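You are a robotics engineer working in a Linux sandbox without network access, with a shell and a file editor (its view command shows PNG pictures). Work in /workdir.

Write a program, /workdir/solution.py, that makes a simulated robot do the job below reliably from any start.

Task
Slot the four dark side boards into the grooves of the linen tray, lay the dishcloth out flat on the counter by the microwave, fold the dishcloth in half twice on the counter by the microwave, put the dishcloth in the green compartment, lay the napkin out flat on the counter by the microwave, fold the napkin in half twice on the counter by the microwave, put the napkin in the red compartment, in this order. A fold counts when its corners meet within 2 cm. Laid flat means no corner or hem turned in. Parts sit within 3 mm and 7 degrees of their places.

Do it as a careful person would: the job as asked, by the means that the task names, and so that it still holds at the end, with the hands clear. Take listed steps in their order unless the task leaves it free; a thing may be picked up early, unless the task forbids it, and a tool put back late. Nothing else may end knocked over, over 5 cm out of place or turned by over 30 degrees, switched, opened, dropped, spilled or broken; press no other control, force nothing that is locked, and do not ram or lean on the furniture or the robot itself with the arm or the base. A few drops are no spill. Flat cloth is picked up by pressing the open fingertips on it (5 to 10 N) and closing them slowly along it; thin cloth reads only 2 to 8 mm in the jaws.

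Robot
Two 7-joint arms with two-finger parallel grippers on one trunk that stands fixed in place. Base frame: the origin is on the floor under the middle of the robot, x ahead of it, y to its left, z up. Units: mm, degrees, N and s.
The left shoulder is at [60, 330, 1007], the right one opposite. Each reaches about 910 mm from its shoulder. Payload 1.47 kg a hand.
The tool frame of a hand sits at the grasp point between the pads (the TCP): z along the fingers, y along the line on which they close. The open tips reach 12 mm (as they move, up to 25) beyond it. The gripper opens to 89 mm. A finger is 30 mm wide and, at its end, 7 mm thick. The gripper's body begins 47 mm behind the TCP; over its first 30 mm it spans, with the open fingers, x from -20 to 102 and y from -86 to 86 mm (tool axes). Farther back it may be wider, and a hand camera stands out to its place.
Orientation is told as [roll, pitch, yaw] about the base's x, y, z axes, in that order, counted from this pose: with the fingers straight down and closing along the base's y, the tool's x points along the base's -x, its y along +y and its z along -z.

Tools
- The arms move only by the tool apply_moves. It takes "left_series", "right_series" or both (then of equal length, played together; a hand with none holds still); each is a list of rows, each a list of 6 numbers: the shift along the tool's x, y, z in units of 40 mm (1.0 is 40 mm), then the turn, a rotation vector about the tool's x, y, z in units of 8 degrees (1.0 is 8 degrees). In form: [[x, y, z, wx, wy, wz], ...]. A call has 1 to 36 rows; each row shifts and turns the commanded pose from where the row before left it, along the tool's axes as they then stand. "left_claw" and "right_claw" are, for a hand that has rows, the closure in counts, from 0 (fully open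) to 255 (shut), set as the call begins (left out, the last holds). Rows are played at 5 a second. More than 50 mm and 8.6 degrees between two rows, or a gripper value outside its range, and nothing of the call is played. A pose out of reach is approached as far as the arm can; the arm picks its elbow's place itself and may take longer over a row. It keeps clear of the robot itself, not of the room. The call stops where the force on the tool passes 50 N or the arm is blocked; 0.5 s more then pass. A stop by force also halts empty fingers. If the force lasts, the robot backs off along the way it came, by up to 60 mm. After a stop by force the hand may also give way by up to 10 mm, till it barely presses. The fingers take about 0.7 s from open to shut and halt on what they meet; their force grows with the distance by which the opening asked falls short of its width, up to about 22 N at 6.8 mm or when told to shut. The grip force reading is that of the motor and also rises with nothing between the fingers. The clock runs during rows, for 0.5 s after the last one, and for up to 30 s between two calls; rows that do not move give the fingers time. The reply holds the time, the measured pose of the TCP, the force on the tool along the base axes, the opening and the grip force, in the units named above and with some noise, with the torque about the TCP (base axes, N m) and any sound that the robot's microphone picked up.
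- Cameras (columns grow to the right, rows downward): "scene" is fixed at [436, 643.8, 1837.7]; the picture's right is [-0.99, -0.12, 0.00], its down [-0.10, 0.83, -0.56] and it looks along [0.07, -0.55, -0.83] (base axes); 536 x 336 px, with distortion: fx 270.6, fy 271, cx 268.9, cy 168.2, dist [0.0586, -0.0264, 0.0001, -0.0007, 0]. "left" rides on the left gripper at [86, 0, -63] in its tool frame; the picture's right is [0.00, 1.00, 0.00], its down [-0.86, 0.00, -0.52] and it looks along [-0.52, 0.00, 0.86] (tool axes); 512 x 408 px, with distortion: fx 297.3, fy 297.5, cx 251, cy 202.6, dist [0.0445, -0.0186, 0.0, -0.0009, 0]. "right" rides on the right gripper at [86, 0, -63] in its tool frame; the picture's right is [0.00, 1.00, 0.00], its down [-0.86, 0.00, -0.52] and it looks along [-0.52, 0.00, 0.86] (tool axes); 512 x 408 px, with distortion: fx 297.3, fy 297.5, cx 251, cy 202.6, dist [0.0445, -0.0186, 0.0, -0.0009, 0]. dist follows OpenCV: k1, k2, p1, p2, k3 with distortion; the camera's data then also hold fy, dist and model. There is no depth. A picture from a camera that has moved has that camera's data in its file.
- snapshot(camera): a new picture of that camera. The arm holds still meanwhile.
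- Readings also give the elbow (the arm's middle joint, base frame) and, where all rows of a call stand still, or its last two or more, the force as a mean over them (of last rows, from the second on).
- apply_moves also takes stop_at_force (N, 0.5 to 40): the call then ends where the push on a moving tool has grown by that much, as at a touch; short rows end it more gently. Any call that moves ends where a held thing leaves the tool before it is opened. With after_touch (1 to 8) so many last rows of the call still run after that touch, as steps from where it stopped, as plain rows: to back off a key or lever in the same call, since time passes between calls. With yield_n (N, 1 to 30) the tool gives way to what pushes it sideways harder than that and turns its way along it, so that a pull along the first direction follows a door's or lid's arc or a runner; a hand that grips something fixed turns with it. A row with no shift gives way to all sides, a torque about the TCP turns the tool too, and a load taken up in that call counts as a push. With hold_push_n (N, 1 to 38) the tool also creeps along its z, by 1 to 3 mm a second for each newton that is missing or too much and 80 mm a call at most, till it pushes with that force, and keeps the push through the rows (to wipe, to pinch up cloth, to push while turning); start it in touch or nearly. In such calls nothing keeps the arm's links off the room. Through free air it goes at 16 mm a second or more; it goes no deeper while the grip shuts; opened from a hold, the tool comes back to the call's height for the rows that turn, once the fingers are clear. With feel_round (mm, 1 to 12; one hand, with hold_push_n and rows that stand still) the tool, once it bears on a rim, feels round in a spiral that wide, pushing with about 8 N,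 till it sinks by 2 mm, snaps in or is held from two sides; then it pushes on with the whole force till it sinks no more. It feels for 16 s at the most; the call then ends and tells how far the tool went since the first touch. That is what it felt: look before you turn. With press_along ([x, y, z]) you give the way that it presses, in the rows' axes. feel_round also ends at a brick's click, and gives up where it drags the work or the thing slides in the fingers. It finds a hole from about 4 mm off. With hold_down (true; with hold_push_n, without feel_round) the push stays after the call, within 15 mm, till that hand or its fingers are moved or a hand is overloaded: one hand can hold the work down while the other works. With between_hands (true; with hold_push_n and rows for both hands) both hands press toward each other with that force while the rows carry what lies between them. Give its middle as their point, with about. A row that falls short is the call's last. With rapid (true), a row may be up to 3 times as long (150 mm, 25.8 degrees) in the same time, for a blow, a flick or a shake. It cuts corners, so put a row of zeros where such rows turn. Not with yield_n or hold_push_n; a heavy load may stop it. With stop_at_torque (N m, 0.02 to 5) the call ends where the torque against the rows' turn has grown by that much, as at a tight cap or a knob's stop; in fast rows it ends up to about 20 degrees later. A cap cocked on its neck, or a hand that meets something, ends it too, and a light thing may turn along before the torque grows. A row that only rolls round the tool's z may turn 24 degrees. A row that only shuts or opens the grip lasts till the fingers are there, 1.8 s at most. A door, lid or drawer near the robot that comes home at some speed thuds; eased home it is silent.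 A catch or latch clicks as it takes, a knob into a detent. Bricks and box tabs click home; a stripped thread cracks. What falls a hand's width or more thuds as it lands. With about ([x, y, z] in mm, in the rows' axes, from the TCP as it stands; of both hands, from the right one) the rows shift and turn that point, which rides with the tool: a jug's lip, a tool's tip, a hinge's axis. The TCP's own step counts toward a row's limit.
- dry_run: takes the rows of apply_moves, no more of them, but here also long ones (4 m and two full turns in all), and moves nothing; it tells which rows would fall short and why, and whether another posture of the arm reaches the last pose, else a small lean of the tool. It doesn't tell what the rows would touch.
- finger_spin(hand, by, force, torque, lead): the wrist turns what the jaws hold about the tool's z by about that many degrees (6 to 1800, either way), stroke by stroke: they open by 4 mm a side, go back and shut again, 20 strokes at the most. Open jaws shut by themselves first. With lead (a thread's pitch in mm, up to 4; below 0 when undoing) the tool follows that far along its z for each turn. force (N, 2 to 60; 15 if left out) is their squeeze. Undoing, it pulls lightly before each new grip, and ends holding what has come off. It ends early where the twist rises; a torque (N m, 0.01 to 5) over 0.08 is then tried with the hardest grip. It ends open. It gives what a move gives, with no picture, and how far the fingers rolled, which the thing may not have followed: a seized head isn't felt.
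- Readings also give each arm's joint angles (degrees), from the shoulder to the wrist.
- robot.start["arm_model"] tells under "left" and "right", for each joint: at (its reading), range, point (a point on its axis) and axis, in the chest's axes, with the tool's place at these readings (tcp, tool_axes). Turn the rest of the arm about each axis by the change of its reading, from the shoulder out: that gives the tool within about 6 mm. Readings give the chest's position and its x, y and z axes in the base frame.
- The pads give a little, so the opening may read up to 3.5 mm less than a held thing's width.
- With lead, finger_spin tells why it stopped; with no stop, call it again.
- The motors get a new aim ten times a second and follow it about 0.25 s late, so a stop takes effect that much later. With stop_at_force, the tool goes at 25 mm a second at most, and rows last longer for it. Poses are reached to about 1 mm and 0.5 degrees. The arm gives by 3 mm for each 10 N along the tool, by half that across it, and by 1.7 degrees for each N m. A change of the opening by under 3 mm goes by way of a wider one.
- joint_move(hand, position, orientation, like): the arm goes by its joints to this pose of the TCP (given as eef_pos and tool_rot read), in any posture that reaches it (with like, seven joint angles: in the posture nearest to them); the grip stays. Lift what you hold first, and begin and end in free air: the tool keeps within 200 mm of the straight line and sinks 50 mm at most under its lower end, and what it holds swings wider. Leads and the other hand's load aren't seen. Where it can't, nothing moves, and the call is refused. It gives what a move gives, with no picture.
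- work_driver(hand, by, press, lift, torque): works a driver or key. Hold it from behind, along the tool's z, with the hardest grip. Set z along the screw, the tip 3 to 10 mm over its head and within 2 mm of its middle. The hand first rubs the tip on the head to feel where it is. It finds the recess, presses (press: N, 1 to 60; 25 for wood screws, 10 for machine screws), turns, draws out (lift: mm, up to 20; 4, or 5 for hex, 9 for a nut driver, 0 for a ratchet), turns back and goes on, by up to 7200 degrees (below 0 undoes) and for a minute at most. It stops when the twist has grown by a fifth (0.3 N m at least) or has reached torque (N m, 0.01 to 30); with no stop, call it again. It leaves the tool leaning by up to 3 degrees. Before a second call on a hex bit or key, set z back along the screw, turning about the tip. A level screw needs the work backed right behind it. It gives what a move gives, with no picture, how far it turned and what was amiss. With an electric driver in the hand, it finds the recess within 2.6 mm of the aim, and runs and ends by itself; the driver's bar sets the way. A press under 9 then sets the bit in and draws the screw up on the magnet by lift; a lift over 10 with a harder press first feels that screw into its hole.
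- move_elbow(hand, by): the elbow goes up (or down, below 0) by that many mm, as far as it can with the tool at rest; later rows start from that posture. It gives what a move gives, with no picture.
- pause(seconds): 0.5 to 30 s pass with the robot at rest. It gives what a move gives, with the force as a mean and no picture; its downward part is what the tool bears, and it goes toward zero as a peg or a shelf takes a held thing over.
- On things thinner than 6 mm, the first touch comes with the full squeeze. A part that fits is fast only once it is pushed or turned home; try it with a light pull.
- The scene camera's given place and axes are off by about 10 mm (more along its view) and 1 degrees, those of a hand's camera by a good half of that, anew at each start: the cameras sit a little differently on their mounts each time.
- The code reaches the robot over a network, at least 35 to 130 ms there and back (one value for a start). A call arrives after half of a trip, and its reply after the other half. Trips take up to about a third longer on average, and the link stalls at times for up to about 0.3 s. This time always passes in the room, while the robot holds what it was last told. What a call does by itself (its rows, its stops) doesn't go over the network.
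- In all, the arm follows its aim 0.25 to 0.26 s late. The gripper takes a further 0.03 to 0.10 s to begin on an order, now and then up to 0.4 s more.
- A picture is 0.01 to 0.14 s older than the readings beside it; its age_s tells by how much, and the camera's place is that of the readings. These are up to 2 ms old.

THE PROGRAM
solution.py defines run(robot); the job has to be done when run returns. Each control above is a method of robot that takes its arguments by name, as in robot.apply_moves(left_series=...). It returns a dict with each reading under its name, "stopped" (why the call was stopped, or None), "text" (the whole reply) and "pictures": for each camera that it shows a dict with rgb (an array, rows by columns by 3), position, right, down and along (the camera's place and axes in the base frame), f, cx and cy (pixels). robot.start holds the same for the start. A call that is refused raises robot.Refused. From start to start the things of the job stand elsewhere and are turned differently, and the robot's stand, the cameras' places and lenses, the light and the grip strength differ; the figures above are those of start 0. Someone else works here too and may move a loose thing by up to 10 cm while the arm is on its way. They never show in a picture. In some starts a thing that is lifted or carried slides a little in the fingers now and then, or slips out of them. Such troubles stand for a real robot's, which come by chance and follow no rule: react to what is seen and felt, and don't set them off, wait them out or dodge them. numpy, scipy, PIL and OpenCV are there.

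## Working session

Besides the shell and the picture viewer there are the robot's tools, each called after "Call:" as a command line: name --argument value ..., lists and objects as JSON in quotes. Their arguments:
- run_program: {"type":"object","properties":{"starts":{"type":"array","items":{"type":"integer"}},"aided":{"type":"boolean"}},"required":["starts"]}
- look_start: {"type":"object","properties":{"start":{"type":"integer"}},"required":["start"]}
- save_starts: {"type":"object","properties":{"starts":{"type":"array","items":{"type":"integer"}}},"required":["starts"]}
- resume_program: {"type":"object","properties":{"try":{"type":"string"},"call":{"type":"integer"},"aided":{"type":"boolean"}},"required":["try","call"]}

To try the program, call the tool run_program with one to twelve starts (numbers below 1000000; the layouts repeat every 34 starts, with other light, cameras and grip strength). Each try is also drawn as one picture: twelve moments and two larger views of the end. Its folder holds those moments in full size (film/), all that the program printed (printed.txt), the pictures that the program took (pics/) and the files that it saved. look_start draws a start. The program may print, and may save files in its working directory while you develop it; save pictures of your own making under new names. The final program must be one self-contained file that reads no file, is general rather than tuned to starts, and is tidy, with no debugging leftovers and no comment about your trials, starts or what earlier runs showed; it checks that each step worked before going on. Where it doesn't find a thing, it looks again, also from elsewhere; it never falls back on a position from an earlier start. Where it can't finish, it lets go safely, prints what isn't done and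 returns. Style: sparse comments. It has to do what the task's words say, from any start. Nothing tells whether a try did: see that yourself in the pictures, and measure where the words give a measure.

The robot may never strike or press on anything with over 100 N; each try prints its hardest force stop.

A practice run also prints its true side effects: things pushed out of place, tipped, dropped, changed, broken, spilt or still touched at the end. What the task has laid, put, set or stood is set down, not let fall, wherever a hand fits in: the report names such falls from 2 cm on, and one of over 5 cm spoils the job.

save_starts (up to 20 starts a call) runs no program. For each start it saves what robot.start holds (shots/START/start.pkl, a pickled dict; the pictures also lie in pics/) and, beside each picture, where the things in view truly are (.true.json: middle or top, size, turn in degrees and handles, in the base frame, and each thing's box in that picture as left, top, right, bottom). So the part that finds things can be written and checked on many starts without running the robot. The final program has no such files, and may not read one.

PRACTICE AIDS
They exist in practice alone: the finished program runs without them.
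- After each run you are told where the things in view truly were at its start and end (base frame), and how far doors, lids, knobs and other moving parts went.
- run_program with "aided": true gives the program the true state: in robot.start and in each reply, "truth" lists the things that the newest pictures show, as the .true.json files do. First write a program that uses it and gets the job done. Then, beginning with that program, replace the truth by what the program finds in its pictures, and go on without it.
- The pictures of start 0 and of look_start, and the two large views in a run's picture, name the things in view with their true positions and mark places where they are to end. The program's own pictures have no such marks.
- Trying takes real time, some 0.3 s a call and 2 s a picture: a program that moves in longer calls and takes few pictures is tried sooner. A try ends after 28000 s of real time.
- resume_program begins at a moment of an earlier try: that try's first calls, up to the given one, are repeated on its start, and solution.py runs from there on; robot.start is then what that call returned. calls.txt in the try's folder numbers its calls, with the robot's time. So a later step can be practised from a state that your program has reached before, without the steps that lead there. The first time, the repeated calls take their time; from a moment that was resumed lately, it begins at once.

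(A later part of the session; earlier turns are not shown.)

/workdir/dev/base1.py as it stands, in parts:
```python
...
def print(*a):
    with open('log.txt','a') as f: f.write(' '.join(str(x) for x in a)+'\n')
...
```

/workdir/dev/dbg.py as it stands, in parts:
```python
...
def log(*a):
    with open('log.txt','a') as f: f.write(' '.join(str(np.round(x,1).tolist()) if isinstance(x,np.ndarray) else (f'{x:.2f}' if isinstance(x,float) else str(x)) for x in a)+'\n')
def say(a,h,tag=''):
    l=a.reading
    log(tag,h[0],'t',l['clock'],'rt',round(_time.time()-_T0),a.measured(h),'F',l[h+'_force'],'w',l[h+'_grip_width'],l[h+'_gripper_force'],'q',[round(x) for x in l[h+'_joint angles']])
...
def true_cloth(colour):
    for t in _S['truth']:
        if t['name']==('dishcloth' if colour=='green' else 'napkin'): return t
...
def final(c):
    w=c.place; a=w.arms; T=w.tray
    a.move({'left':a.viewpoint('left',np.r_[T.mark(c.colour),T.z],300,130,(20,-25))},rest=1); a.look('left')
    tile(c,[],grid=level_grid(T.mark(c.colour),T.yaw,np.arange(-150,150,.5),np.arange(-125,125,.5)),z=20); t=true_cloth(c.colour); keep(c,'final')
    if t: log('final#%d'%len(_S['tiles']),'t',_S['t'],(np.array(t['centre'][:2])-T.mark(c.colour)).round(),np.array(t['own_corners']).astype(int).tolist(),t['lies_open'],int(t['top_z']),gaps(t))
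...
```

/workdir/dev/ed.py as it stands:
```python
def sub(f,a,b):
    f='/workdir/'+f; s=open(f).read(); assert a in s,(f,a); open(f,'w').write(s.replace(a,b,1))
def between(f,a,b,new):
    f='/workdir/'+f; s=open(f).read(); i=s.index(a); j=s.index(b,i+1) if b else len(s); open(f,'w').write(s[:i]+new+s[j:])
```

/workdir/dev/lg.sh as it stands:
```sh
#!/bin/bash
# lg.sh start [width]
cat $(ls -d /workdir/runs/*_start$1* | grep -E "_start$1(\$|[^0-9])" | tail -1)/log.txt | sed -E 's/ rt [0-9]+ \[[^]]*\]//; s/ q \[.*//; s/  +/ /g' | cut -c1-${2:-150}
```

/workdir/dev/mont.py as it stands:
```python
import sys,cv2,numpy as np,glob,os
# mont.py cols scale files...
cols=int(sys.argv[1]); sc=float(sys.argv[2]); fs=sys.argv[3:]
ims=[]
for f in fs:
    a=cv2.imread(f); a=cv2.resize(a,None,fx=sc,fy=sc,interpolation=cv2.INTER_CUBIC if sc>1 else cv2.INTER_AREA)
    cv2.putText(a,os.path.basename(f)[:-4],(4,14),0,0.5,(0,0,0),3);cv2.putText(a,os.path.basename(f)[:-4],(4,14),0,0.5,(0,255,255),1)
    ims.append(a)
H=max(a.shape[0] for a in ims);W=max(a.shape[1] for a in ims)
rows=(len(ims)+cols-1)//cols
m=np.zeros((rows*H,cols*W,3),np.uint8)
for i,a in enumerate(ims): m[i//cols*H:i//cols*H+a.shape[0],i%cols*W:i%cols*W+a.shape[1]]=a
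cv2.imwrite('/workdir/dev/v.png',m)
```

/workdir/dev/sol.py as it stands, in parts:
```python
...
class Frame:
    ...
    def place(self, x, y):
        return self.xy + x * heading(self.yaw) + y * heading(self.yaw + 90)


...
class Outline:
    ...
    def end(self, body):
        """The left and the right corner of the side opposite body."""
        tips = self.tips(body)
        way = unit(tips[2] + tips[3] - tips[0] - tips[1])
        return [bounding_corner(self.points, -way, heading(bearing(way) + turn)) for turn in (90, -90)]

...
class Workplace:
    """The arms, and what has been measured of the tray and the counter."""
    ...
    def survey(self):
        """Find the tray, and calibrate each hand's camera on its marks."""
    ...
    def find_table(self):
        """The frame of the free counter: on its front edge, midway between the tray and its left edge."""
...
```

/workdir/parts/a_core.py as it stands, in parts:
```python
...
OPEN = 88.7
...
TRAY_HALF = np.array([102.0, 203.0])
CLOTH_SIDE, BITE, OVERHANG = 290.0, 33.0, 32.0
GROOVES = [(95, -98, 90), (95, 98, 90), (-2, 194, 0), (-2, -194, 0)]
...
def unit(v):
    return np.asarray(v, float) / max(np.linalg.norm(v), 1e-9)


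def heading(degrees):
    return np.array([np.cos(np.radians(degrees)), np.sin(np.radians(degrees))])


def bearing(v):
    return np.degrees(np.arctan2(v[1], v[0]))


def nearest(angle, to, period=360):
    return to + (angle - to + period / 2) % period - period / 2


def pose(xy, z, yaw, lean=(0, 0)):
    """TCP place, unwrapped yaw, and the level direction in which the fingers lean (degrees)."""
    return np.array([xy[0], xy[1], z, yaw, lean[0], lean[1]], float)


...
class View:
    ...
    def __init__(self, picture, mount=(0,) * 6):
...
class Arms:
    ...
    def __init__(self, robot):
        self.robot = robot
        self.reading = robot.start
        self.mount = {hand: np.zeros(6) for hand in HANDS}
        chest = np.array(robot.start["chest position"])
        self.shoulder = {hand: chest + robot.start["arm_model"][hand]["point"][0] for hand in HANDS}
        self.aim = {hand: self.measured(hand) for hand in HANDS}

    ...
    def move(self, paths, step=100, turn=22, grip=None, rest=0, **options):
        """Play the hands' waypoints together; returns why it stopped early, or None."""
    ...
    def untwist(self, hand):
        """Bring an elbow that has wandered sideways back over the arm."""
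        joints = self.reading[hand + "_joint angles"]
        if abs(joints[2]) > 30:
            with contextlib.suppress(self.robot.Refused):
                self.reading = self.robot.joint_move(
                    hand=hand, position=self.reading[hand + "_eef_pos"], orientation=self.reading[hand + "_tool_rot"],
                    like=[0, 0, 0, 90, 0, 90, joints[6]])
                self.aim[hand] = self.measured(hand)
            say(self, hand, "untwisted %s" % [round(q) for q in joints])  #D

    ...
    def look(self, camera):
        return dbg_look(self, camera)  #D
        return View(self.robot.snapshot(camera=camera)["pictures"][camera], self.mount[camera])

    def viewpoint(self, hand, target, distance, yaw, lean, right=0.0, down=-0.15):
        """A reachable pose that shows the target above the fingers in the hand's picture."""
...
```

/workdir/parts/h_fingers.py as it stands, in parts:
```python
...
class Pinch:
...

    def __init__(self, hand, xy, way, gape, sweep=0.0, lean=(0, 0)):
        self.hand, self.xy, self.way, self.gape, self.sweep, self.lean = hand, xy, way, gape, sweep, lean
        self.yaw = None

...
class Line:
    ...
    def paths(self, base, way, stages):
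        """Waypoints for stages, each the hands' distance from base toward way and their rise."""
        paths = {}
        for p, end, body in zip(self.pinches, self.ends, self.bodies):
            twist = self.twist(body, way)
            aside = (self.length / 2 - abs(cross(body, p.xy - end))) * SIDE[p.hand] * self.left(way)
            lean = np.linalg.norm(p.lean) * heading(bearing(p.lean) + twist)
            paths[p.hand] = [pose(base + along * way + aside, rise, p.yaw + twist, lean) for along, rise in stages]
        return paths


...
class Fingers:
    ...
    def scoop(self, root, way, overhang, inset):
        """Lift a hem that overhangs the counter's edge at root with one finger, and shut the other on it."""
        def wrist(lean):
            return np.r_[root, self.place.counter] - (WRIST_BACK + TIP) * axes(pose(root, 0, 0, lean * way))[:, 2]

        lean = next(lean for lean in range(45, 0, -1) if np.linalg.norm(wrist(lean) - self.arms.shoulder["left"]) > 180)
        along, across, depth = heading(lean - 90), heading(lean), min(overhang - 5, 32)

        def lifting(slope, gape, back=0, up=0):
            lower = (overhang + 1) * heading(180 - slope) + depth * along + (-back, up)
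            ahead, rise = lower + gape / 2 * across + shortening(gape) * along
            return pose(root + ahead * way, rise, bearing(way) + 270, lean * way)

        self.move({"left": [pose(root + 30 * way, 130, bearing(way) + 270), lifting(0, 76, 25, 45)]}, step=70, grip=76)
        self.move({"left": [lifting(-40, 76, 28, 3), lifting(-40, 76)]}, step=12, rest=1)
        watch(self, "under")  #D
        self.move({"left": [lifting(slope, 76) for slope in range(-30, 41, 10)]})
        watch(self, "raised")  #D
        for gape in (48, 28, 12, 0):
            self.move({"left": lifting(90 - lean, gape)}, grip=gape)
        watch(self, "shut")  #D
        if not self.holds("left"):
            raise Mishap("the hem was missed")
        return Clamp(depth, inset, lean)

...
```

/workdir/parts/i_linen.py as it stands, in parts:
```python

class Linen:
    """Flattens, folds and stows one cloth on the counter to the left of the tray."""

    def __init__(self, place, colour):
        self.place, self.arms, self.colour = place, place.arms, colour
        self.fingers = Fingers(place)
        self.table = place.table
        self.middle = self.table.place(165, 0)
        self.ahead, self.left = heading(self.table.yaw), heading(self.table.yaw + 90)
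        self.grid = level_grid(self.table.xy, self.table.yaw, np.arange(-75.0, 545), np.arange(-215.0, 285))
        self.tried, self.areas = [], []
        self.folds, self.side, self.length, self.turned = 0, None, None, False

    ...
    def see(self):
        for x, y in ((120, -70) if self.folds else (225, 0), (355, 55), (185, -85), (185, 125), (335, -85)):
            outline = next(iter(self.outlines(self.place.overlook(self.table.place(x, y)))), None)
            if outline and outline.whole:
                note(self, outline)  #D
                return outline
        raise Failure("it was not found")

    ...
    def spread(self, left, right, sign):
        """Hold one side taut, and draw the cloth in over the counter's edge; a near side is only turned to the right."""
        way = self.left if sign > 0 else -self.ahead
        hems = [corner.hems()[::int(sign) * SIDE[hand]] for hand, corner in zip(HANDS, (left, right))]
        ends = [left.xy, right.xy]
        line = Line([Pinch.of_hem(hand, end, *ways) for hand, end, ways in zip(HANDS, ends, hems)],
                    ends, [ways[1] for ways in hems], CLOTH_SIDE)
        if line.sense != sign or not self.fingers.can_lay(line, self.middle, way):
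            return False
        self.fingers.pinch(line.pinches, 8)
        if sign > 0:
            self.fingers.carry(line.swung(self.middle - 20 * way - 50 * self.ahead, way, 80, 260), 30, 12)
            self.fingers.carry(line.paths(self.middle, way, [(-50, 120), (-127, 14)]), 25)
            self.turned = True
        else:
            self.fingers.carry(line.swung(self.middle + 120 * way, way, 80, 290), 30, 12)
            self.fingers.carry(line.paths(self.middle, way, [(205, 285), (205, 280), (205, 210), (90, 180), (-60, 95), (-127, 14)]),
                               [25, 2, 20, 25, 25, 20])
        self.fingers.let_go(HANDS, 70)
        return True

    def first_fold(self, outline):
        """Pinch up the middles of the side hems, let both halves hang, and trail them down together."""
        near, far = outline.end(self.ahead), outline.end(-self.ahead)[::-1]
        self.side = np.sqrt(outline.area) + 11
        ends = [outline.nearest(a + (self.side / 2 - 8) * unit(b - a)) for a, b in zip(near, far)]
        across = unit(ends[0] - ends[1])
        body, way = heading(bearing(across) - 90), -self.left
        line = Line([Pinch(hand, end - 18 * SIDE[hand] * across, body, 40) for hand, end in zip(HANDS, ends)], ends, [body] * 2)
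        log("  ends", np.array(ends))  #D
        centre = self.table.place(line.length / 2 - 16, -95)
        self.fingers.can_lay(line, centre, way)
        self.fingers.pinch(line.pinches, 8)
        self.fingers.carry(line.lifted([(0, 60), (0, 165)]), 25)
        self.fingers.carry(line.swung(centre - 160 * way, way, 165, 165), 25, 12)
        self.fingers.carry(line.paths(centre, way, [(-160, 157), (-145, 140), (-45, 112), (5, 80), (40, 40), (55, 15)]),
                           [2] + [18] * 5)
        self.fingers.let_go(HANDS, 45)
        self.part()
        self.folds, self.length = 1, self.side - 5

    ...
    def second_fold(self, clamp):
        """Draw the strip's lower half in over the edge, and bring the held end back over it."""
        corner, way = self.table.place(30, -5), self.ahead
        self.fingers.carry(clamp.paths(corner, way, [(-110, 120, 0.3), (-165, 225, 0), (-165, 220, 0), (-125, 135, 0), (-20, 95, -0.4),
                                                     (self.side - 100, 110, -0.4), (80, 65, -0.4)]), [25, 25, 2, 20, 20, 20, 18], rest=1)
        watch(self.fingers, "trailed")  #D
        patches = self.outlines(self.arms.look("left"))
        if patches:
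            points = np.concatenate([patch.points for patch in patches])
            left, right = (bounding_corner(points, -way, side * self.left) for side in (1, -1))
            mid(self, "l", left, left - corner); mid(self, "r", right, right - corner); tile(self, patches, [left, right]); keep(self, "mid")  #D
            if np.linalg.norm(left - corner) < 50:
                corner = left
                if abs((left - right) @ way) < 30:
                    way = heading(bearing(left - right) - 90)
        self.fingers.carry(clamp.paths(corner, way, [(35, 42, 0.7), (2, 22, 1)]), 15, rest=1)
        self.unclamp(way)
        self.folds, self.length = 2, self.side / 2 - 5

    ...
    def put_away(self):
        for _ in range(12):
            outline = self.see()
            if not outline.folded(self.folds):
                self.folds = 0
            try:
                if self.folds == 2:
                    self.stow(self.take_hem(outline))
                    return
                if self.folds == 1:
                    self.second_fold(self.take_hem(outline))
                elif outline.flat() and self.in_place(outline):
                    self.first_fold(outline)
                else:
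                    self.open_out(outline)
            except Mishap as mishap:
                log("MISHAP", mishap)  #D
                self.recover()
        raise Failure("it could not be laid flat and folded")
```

```bash
cd /workdir; dev/lg.sh 33 200; python3 dev/mont.py 3 1 runs/041_start33/c[01][abc].jpg
```

```text
see#1 t 76.50 75342 [[661, 506, 929], [669, 239, 911], [394, 223, 911], [393, 507, 911]] 0.97 929 
a [[661, 506, 929], [669, 239, 911], [394, 223, 911], [393, 507, 911]] 0.97 929.00
SHORT [626.0, 449.0, 938.0, 191.0, 0.0, 0.0] l t 84.40 F [0.3, 0.7, 0.2] w 21.50 0.10
down l t 84.40 F [0.3, 0.7, 0.2] w 21.50 0.10
SHORT [684.0, 537.0, 985.0, 191.0, 0.0, 0.0] l t 85.40 F [-0.1, 0.7, 0.0] w 21.50 0.10
SHORT [636.0, 299.0, 938.0, 169.0, 0.0, 0.0] l t 86.20 F [0.3, -0.1, 0.1] w 21.50 0.00
down l t 86.20 F [0.3, -0.1, 0.1] w 21.50 0.00
SHORT [694.0, 212.0, 985.0, 169.0, 0.0, 0.0] l t 87.20 F [-1.1, 0.4, -0.2] w 21.50 0.00
b [[661, 506, 929], [669, 239, 911], [394, 223, 911], [393, 507, 911]] 0.97 929.00
SHORT [660.0, 501.0, 932.0, 236.0, 0.0, 0.0] l t 93.30 F [0.3, -0.7, -0.8] w 0.00 20.90
press l t 93.30 F [0.3, -0.7, -0.8] w 0.00 20.90
SHORT [660.0, 501.0, 985.0, 236.0, 0.0, 0.0] l t 94.00 F [0.6, 0.8, -0.5] w 0.00 21.40
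SHORT [670.0, 248.0, 932.0, 124.0, 0.0, 0.0] l t 94.80 F [0.1, 0.5, 0.2] w 0.00 20.90
press l t 94.80 F [0.1, 0.5, 0.2] w 0.00 20.90
SHORT [670.0, 248.0, 985.0, 124.0, 0.0, 0.0] l t 95.70 F [-0.3, -0.4, -0.3] w 0.00 21.20
c [[661, 506, 929], [669, 239, 911], [394, 223, 911], [393, 507, 911]] 0.97 929.00
SHORT [533.0, 370.0, 1290.0, 180.0, 22.0, 0.0] l t 104.20 F [-0.7, -0.1, -0.3] w 88.60 0.10
untwisted [-17, 28, 37, 35, 158, -95, -174] l t 109.50 F [0.3, -1.0, 0.0] w 88.60 0.10
see#2 t 109.50 75743 [[661, 506, 929], [669, 239, 911], [394, 223, 911], [393, 507, 911]] 0.97 929 
 ends [[524.8, 505.4], [531.5, 229.4]]
shut l t 124.80 F [-1.2, -1.4, 8.6] w 2.50 13.40
shut r t 124.80 F [1.4, -0.3, 7.3] w 2.30 21.00
untwisted [-55, -35, 31, 93, 27, 96, -18] l t 146.60 F [-0.1, 0.5, -0.2] w 89.10 0.00
see#3 t 146.60 40213 [[617, 350, 911], [336, 334, 900], [340, 326, 905], [622, 326, 915]] 0.52 925 GAP2 10 24
 hem [359.6, 282.5] 19.83
 w under [[617, 350, 911], [335, 333, 901], [340, 326, 905], [622, 326, 915]] 76.00 [-0.3, -0.8, -0.7] [373.0, 284.0, 922.0, 270.0, 38.0, 0.0]
 w raised [[617, 350, 911], [336, 334, 915], [341, 326, 921], [622, 326, 915]] 76.00 [0.3, -0.6, 0.2] [372.0, 284.0, 948.0, 270.0, 38.0, 0.0]
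 w shut [[616, 350, 911], [336, 333, 918], [341, 327, 930], [620, 326, 916]] 4.10 [0.5, 0.4, 1.4] [340.0, 283.0, 934.0, 270.0, 38.0, 0.0]
 w trailed [[389, 389, 917], [478, 363, 992], [491, 356, 993], [387, 368, 914]] 3.00 [1.1, 0.3, 0.2] [492.0, 312.0, 999.0, 270.0, -15.0, 0.0]
 mid l [387.0, 386.0] [-3.0, 21.0] [[389, 389, 917], [387, 368, 914]]
 mid r [374.0, 237.0] [-16.0, -128.0] []
 w laid [[389, 389, 917], [386, 383, 935], [390, 375, 947], [386, 368, 914]] 3.00 [0.3, -0.4, 0.0] [383.0, 331.0, 951.0, 265.0, 38.0, -3.0]
 w left [[388, 389, 913], [382, 385, 916], [381, 377, 919], [386, 368, 911]] 26.40 [0.7, 0.1, 0.5] [382.0, 330.0, 1074.0, 265.0, 38.0, -3.0]
untwisted [79, -40, -33, 93, -38, 103, 35] l t 182.60 F [0.0, -0.1, -0.3] w 88.80 0.10
see#5 t 182.60 19177 [[388, 389, 913], [382, 385, 916], [381, 377, 919], [386, 368, 911]] 0.26 938 GAP4 21
see#6 t 189.20 17726 [[336, 377, 892], [333, 374, 891], [333, 369, 896], [344, 357, 887]] 0.26 937 GAP4 22
 hem [359.7, 323.4] 40.38
SHORT [371.0, 323.0, 898.0, 270.0, 37.0, -0.0] l t 192.80 F [0.8, -0.8, 0.4] w 76.00 0.10
 w under [[336, 377, 892], [333, 374, 891], [333, 369, 896], [344, 357, 887]] 76.00 [1.0, -0.4, 0.3] [336.0, 321.0, 961.0, 270.0, 37.0, -0.0]
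SHORT [371.0, 323.0, 945.0, 270.0, 37.0, -0.0] l t 196.20 F [0.0, 0.3, -0.4] w 76.00 0.10
 w raised [[336, 377, 892], [333, 374, 891], [333, 369, 896], [344, 357, 887]] 76.00 [0.0, 0.3, -0.4] [336.0, 320.0, 961.0, 270.0, 37.0, -0.0]
SHORT [346.0, 323.0, 939.0, 270.0, 37.0, -0.0] l t 199.60 F [0.0, -1.1, 0.1] w 12.00 0.20
SHORT [341.0, 323.0, 935.0, 270.0, 37.0, -0.0] l t 200.80 F [-0.3, 0.2, 0.1] w 0.20 21.40
 w shut [[337, 379, 901], [334, 375, 902], [338, 371, 906], [340, 358, 897]] 0.20 [-0.3, 0.2, 0.1] [360.0, 326.0, 946.0, 270.0, 37.0, 0.0]
 last):
 File "solution.py", line 1257, in run
 try: trial(robot)
 ~~~~~^^^^^^^
 File "solution.py", line 1351, in trial
 c.second_fold(c.take_hem(c.see())); c.stow(c.take_hem(c.see())); final(c)
 ~~~~~~~~~~^^^^^^^^^
 File "solution.py", line 1161, in take_hem
 return self.fingers.scoop(root, self.ahead, np.clip(overhang, 14, 36), 55)
 ~~~~~~~~~~~~~~~~~~^^^^^^^^^^^^^^^^^^^^^^^^^^^^^^^^^^^^^^^^^^^^^^^^^
 File "solution.py", line 992, in scoop
 raise Mishap("the hem was missed")
<run_path>.Mishap: the hem was missed
```

View /workdir/dev/v.png

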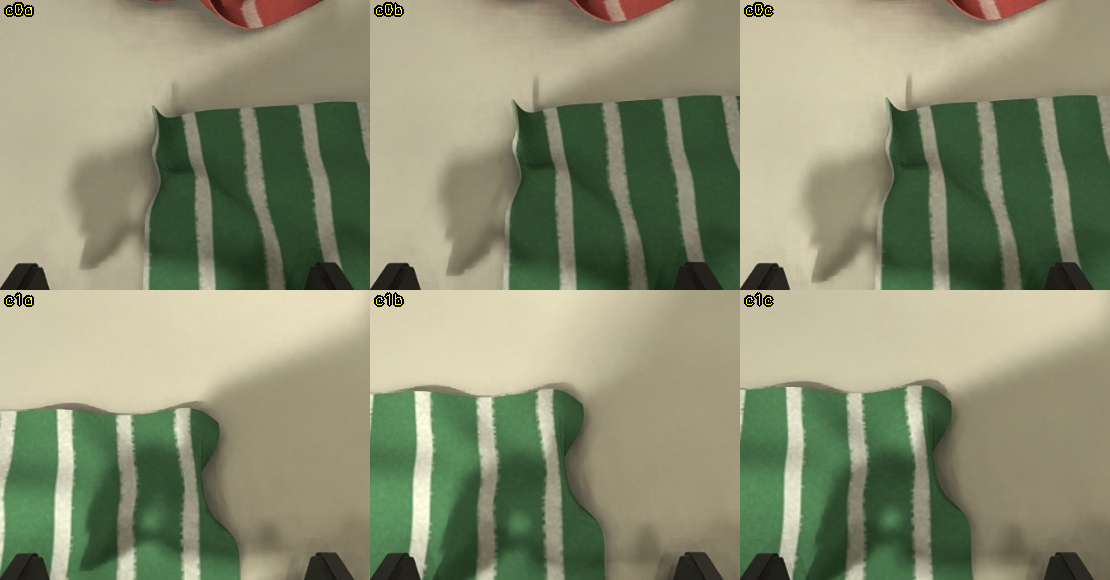

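```bash
cd /workdir && python3 - <<'E'
import cv2,numpy as np
R='runs/041_start33/'
ims=[cv2.imread(R+'tile03.jpg')[230:600,230:500],cv2.imread('runs/040_start33/tile02.jpg')[230:600,230:500],cv2.imread(R+'tile05.jpg')[230:600,230:500],cv2.imread(R+'tile06.jpg')[230:600,230:500]]
a=np.hstack(ims)
b=np.hstack([cv2.resize(cv2.imread(R+f'w0{i}.jpg')[40:260,242:512],None,fx=1,fy=1) for i in (1,4,6,7)])
cv2.imwrite('dev/v.png',cv2.resize(np.vstack([a,b]),None,fx=1.3,fy=1.3,interpolation=cv2.INTER_CUBIC))
E
grep -h -E "GAP2" runs/03[3-9]_start*/log.txt | sed -E 's/^(see#[0-9]+) t [0-9.]+ [0-9]+//' | cut -c1-120 | awk '!s[substr($0,1,40)]++' | head -40; grep SHORT runs/041_start33/log.txt | tail -3 | cut -c1-220
```

```text
 [[711, 375, 923], [445, 277, 924], [451, 270, 913], [709, 355, 923]] 0.50 937 GAP2 14 20
 [[702, 383, 917], [702, 365, 918], [432, 276, 914], [434, 286, 913]] 0.51 933 GAP2 10 18
 [[641, 333, 913], [384, 214, 924], [390, 234, 914], [660, 314, 912]] 0.52 926 GAP2 23 26
 [[656, 320, 930], [656, 316, 911], [386, 220, 912], [391, 223, 920]] 0.50 930 GAP2 9 19
 [[656, 320, 930], [655, 316, 911], [385, 220, 912], [390, 224, 919]] 0.50 930 GAP2 9 19
 [[598, 270, 911], [352, 164, 917], [336, 172, 915], [604, 270, 911]] 0.50 924 GAP2 6 18
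 [[638, 334, 911], [383, 218, 921], [386, 238, 911], [658, 313, 912]] 0.52 926 GAP2 22 29
 [[635, 334, 911], [653, 316, 925], [378, 224, 915], [373, 228, 919]] 0.51 935 GAP2 7 29
 [[694, 379, 911], [430, 271, 914], [438, 268, 915], [704, 359, 912]] 0.52 925 GAP2 8 22
 [[642, 430, 911], [379, 321, 912], [384, 318, 913], [652, 410, 916]] 0.52 925 GAP2 5 22
 [[605, 378, 924], [339, 287, 922], [332, 260, 913], [590, 382, 915]] 0.52 925 GAP2 17 29
 [[637, 336, 911], [387, 212, 922], [388, 234, 911], [656, 315, 912]] 0.51 927 GAP2 24 28
 [[608, 341, 911], [339, 337, 884], [338, 343, 885], [606, 345, 912]] 0.49 921 GAP2 4 6
 [[596, 341, 911], [348, 337, 870], [348, 344, 870], [594, 345, 913]] 0.45 921 GAP2 4 7
 [[582, 343, 911], [352, 338, 856], [351, 345, 856], [580, 345, 913]] 0.42 921 GAP2 3 7
 [[555, 340, 911], [357, 339, 827], [356, 346, 826], [552, 342, 915]] 0.38 923 GAP2 5 7
 [[529, 340, 911], [360, 339, 798], [360, 346, 797], [523, 344, 915]] 0.34 923 GAP2 7 8
SHORT [371.0, 323.0, 945.0, 270.0, 37.0, -0.0] l t 196.20 rt 397 [336.5, 320.4, 961.3, 270.2, 36.7, -0.1] F [0.0, 0.3, -0.4] w 76.00 0.10 q [-14, -84, 24, 181, 35, 48, 71]
SHORT [346.0, 323.0, 939.0, 270.0, 37.0, -0.0] l t 199.60 rt 412 [360.2, 326.0, 946.4, 270.1, 37.0, 0.2] F [0.0, -1.1, 0.1] w 12.00 0.20 q [-14, -71, 25, 180, 39, 35, 68]
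SHORT [341.0, 323.0, 935.0, 270.0, 37.0, -0.0] l t 200.80 rt 415 [360.2, 326.1, 946.4, 270.1, 37.0, 0.2] F [-0.3, 0.2, 0.1] w 0.20 21.40 q [-14, -71, 25, 180, 39, 35, 68]
```

View /workdir/dev/v.png

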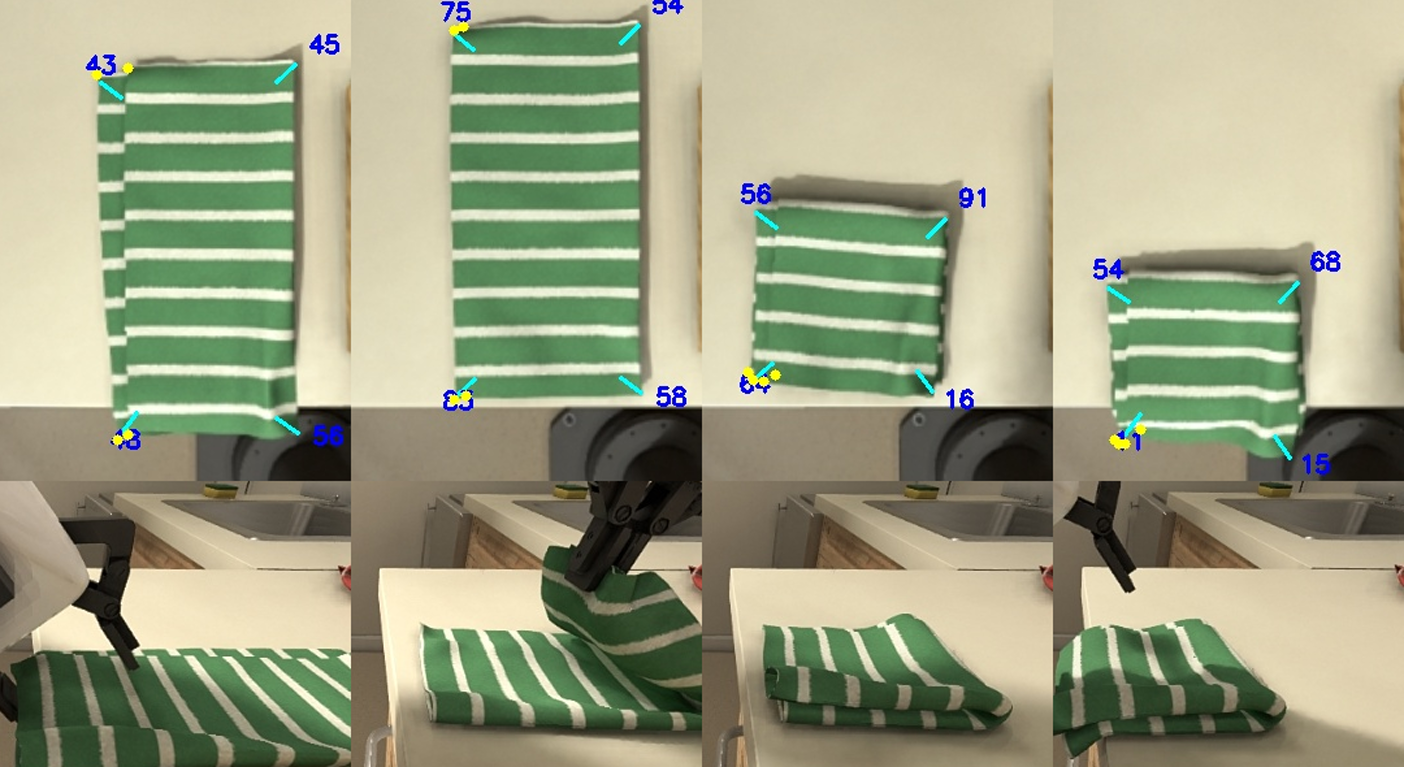

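```bash
cd /workdir && cat > dev/f1.py <<'E'
import sys,glob,re,numpy as np
for run in sys.argv[1:]:
 for f in sorted(glob.glob(f'/workdir/runs/{run}_start*/log.txt')):
  L=open(f).read().split('\n'); prev=None; sh=[]
  for l in L:
    if l.startswith('shut'): sh.append(np.array(eval(re.search(r'\[.*?\]',l).group())))
    if l.startswith('see#') and '[[' in l:
        c=np.array(eval(re.search(r'\[\[.*\]\]',l).group()),float); area=int(l.split()[3])
        if prev is not None and prev[1]>68000 and 34000<area<50000 and len(sh)==2:
            p=prev[0]; out=[]
            way=np.array([0,-1.]) if run>='039' else None
            for s in sh:
                xy=s[:2]+24*np.radians(s[4:6]); i=np.argsort(np.linalg.norm(p[:,:2]-xy,axis=1))[:2]; i=i[np.argsort(p[i,0])]; j=[k for k in range(4) if k not in i]
                u=p[i[1],:2]-p[i[0],:2]; n=np.linalg.norm(u); u/=n
                e=c[i,:2].mean(0)-c[j,:2].mean(0); e/=np.linalg.norm(e); v=np.array([-e[1],e[0]]); v*=np.sign(v[1]); d=c[i[0]]-c[i[1]]
                out.append('at %3d of %3d: near-far across %3d along %3d z %3d'%((xy-p[i[0],:2])@u,n,d[:2]@v,d[:2]@e,d[2]))
            print(f.split('/')[-2].ljust(12),prev[1],' | '.join(out))
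        prev=(c,area); sh=[]
E
python3 dev/f1.py 033 034 035 036 037 039 040 041
```

```text
034_start3   77166 at  36 of 278: near-far across -18 along  -8 z   0 | at  39 of 275: near-far across  -8 along  -3 z -11
035_start3   75487 at 146 of 280: near-far across  17 along   5 z  -1 | at 140 of 280: near-far across   8 along  -5 z  -1
036_start0   74348 at 244 of 267: near-far across 258 along   1 z   0 | at  28 of 281: near-far across -202 along -132 z   9
036_start14  74963 at  24 of 276: near-far across -265 along  39 z -12 | at  32 of 279: near-far across -229 along -111 z  -3
036_start5   74551 at 248 of 276: near-far across -240 along -125 z   2 | at  29 of 276: near-far across -240 along -125 z   2
037_start0   75348 at 132 of 277: near-far across -24 along  11 z  -1 | at 139 of 276: near-far across  16 along -12 z -10
037_start1   74304 at 127 of 263: near-far across   3 along   1 z  19 | at 132 of 273: near-far across   1 along  -5 z   8
037_start1   76918 at  15 of 238: near-far across -166 along  -7 z   0 | at  32 of 290: near-far across 271 along  62 z   0
037_start1   81603 at 248 of 269: near-far across 134 along   5 z  11 | at  25 of 283: near-far across 256 along  41 z   0
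037_start1   78970 at  13 of 242: near-far across -146 along -18 z  -9 | at  37 of 286: near-far across 256 along  21 z   0
037_start14  74260 at 135 of 277: near-far across  -2 along   5 z   0 | at 139 of 270: near-far across  13 along  11 z  -2
037_start22  75805 at 132 of 278: near-far across -26 along  11 z   1 | at 138 of 280: near-far across  17 along  -9 z -10
037_start22  80110 at 133 of 277: near-far across -23 along  10 z  14 | at 141 of 293: near-far across  -5 along  -3 z  -4
037_start3   74757 at 130 of 268: near-far across -22 along   2 z   1 | at 137 of 277: near-far across  -5 along  -6 z   1
037_start33  75388 at 131 of 268: near-far across -22 along   2 z   5 | at 138 of 275: near-far across  -4 along  -3 z   1
037_start5   73404 at 137 of 280: near-far across   9 along -12 z  -9 | at 133 of 273: near-far across -22 along  16 z  -9
037_start9   73291 at 129 of 258: near-far across -26 along   9 z   1 | at 140 of 283: near-far across  20 along  -9 z -11
039_start33  75425 at 136 of 268: near-far across   4 along  -1 z   1 | at 139 of 275: near-far across   6 along   0 z   1
040_start33  75336 at 136 of 268: near-far across   7 along  -2 z   2 | at 140 of 275: near-far across   9 along   2 z   0
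041_start33  75743 at 132 of 268: near-far across -24 along   4 z   4 | at 138 of 275: near-far across  -8 along  -3 z   5
```

```bash
cd /workdir && cat > /tmp/e.py <<'E'
import sys; sys.path.insert(0,'/workdir/dev')
from ed import *
a='parts/a_core.py'; f='parts/i_linen.py'; h='parts/h_fingers.py'
sub(a,'if abs(joints[2]) > 30:','if abs(joints[2]) > 30 or joints[5] < 0:')
sub(a,'CLOTH_SIDE, BITE, OVERHANG = 290.0, 33.0, 32.0','CLOTH_SIDES = {"green": 284.0, "red": 296.0}\nCLOTH_SIDE, BITE, OVERHANG = 290.0, 33.0, 27.0')
between(h,'    def __init__(self, hand, xy, way, gape','class Line','''    def __init__(self, hand, xy, way, gape, sweep=0.0):
        self.hand, self.xy, self.way, self.gape, self.sweep = hand, xy, way, gape, sweep
        self.yaw = None

    @classmethod
    def of_hem(cls, hand, tip, way, across):
        """Beside the point tip; way is square to the hem and across runs along it."""
        return cls(hand, tip + BITE * way + 9 * across, way, BITE + 11, BITE / 2 + 5)

    def raised(self, rise):
        return pose(self.xy, rise, self.yaw)


''')
sub(h,'''            lean = np.linalg.norm(p.lean) * heading(bearing(p.lean) + twist)
''','')
sub(h,'rise, p.yaw + twist, lean)','rise, p.yaw + twist)')
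sub(f,'self.folds, self.side, self.length, self.turned = 0, None, None, False','self.side = CLOTH_SIDES[colour]\n        self.folds, self.length, self.turned = 0, None, False')
sub(f,'''        self.side = np.sqrt(outline.area) + 11
''','')
sub(f,'(self.side / 2 - 8) * unit','(self.side / 2 - 3) * unit')
sub(f,'[ways[1] for ways in hems], CLOTH_SIDE)','[ways[1] for ways in hems], self.side - 6)')
sub(f,'line.length / 2 - 16, -95','line.length / 2 - 16, -110')
sub(f,'self.table.place(30, -5), self.ahead','self.table.place(30, -35), self.ahead')
E
python3 /tmp/e.py; cat > dev/t_e16.py <<'E'
_ff=Linen.first_fold
def ff(c,o):
    a=c.arms; F=c.fingers
    far=o.end(-c.ahead)[::-1]; outs=[unit(c.ahead+s*1.0*c.left) for s in (1,-1)]
    def close(tag):
        for i,k in enumerate(far):
            a.move({'left':a.viewpoint('left',np.r_[k-20*outs[i],910],160,180,(20,0),0,-0.2)},grip=OPEN,rest=1); v=a.look('left')
            cv2.imwrite(f'c{c.colour[0]}{tag}{i}.jpg',v.rgb[30:270,130:380,::-1])
        t=true_cloth(c.colour); log('  close',tag,np.array(t['own_corners']).astype(int).tolist(),t['lies_open'],t['top_z'])
    close('a')
    if _S['var']:
        for k,out in zip(far,outs):
            yaw=nearest(bearing(out)+45,180,90); p=[pose(k+d*out,z,yaw) for d,z in ((-70,50),(-70,3),(35,3),(35,50))]
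            F.move({'left':p[:2]},step=[70,20],grip=22); say(a,'left','down'); F.move({'left':p[2:]},step=[10,30])
        close('b'); o=c.see()
    _ff(c,o)
Linen.first_fold=ff
def trial(robot):
    w=Workplace(robot); a=w.arms; w.survey(); w.find_table()
    _pickle.dump((a.mount,vars(w.tray)),open('cal.pkl','wb'))
    _S['var']=int(robot.start['pictures']['scene']['position'][0])%2
    for colour in ('green','red'):
        _S['var']^=1; log('VAR',_S['var'])
        c=Linen(w,colour); c.put_away(); final(c)
E
sed -i 's/for _ in range(12):/for _ in range(9):/' parts/i_linen.py
dev/mk.sh dev/t_cloth.py; python3 dev/mock.py | grep -v spread; sed -i 's/self.arms.shoulder\["left"\]) > 180)/self.arms.shoulder["left"]) > 208)/' parts/h_fingers.py; dev/mk.sh dev/t_e16.py
```

```text
(0, 0)
(50, 50)
(0, 100)
(-50, -50)
(-50, 50)
```

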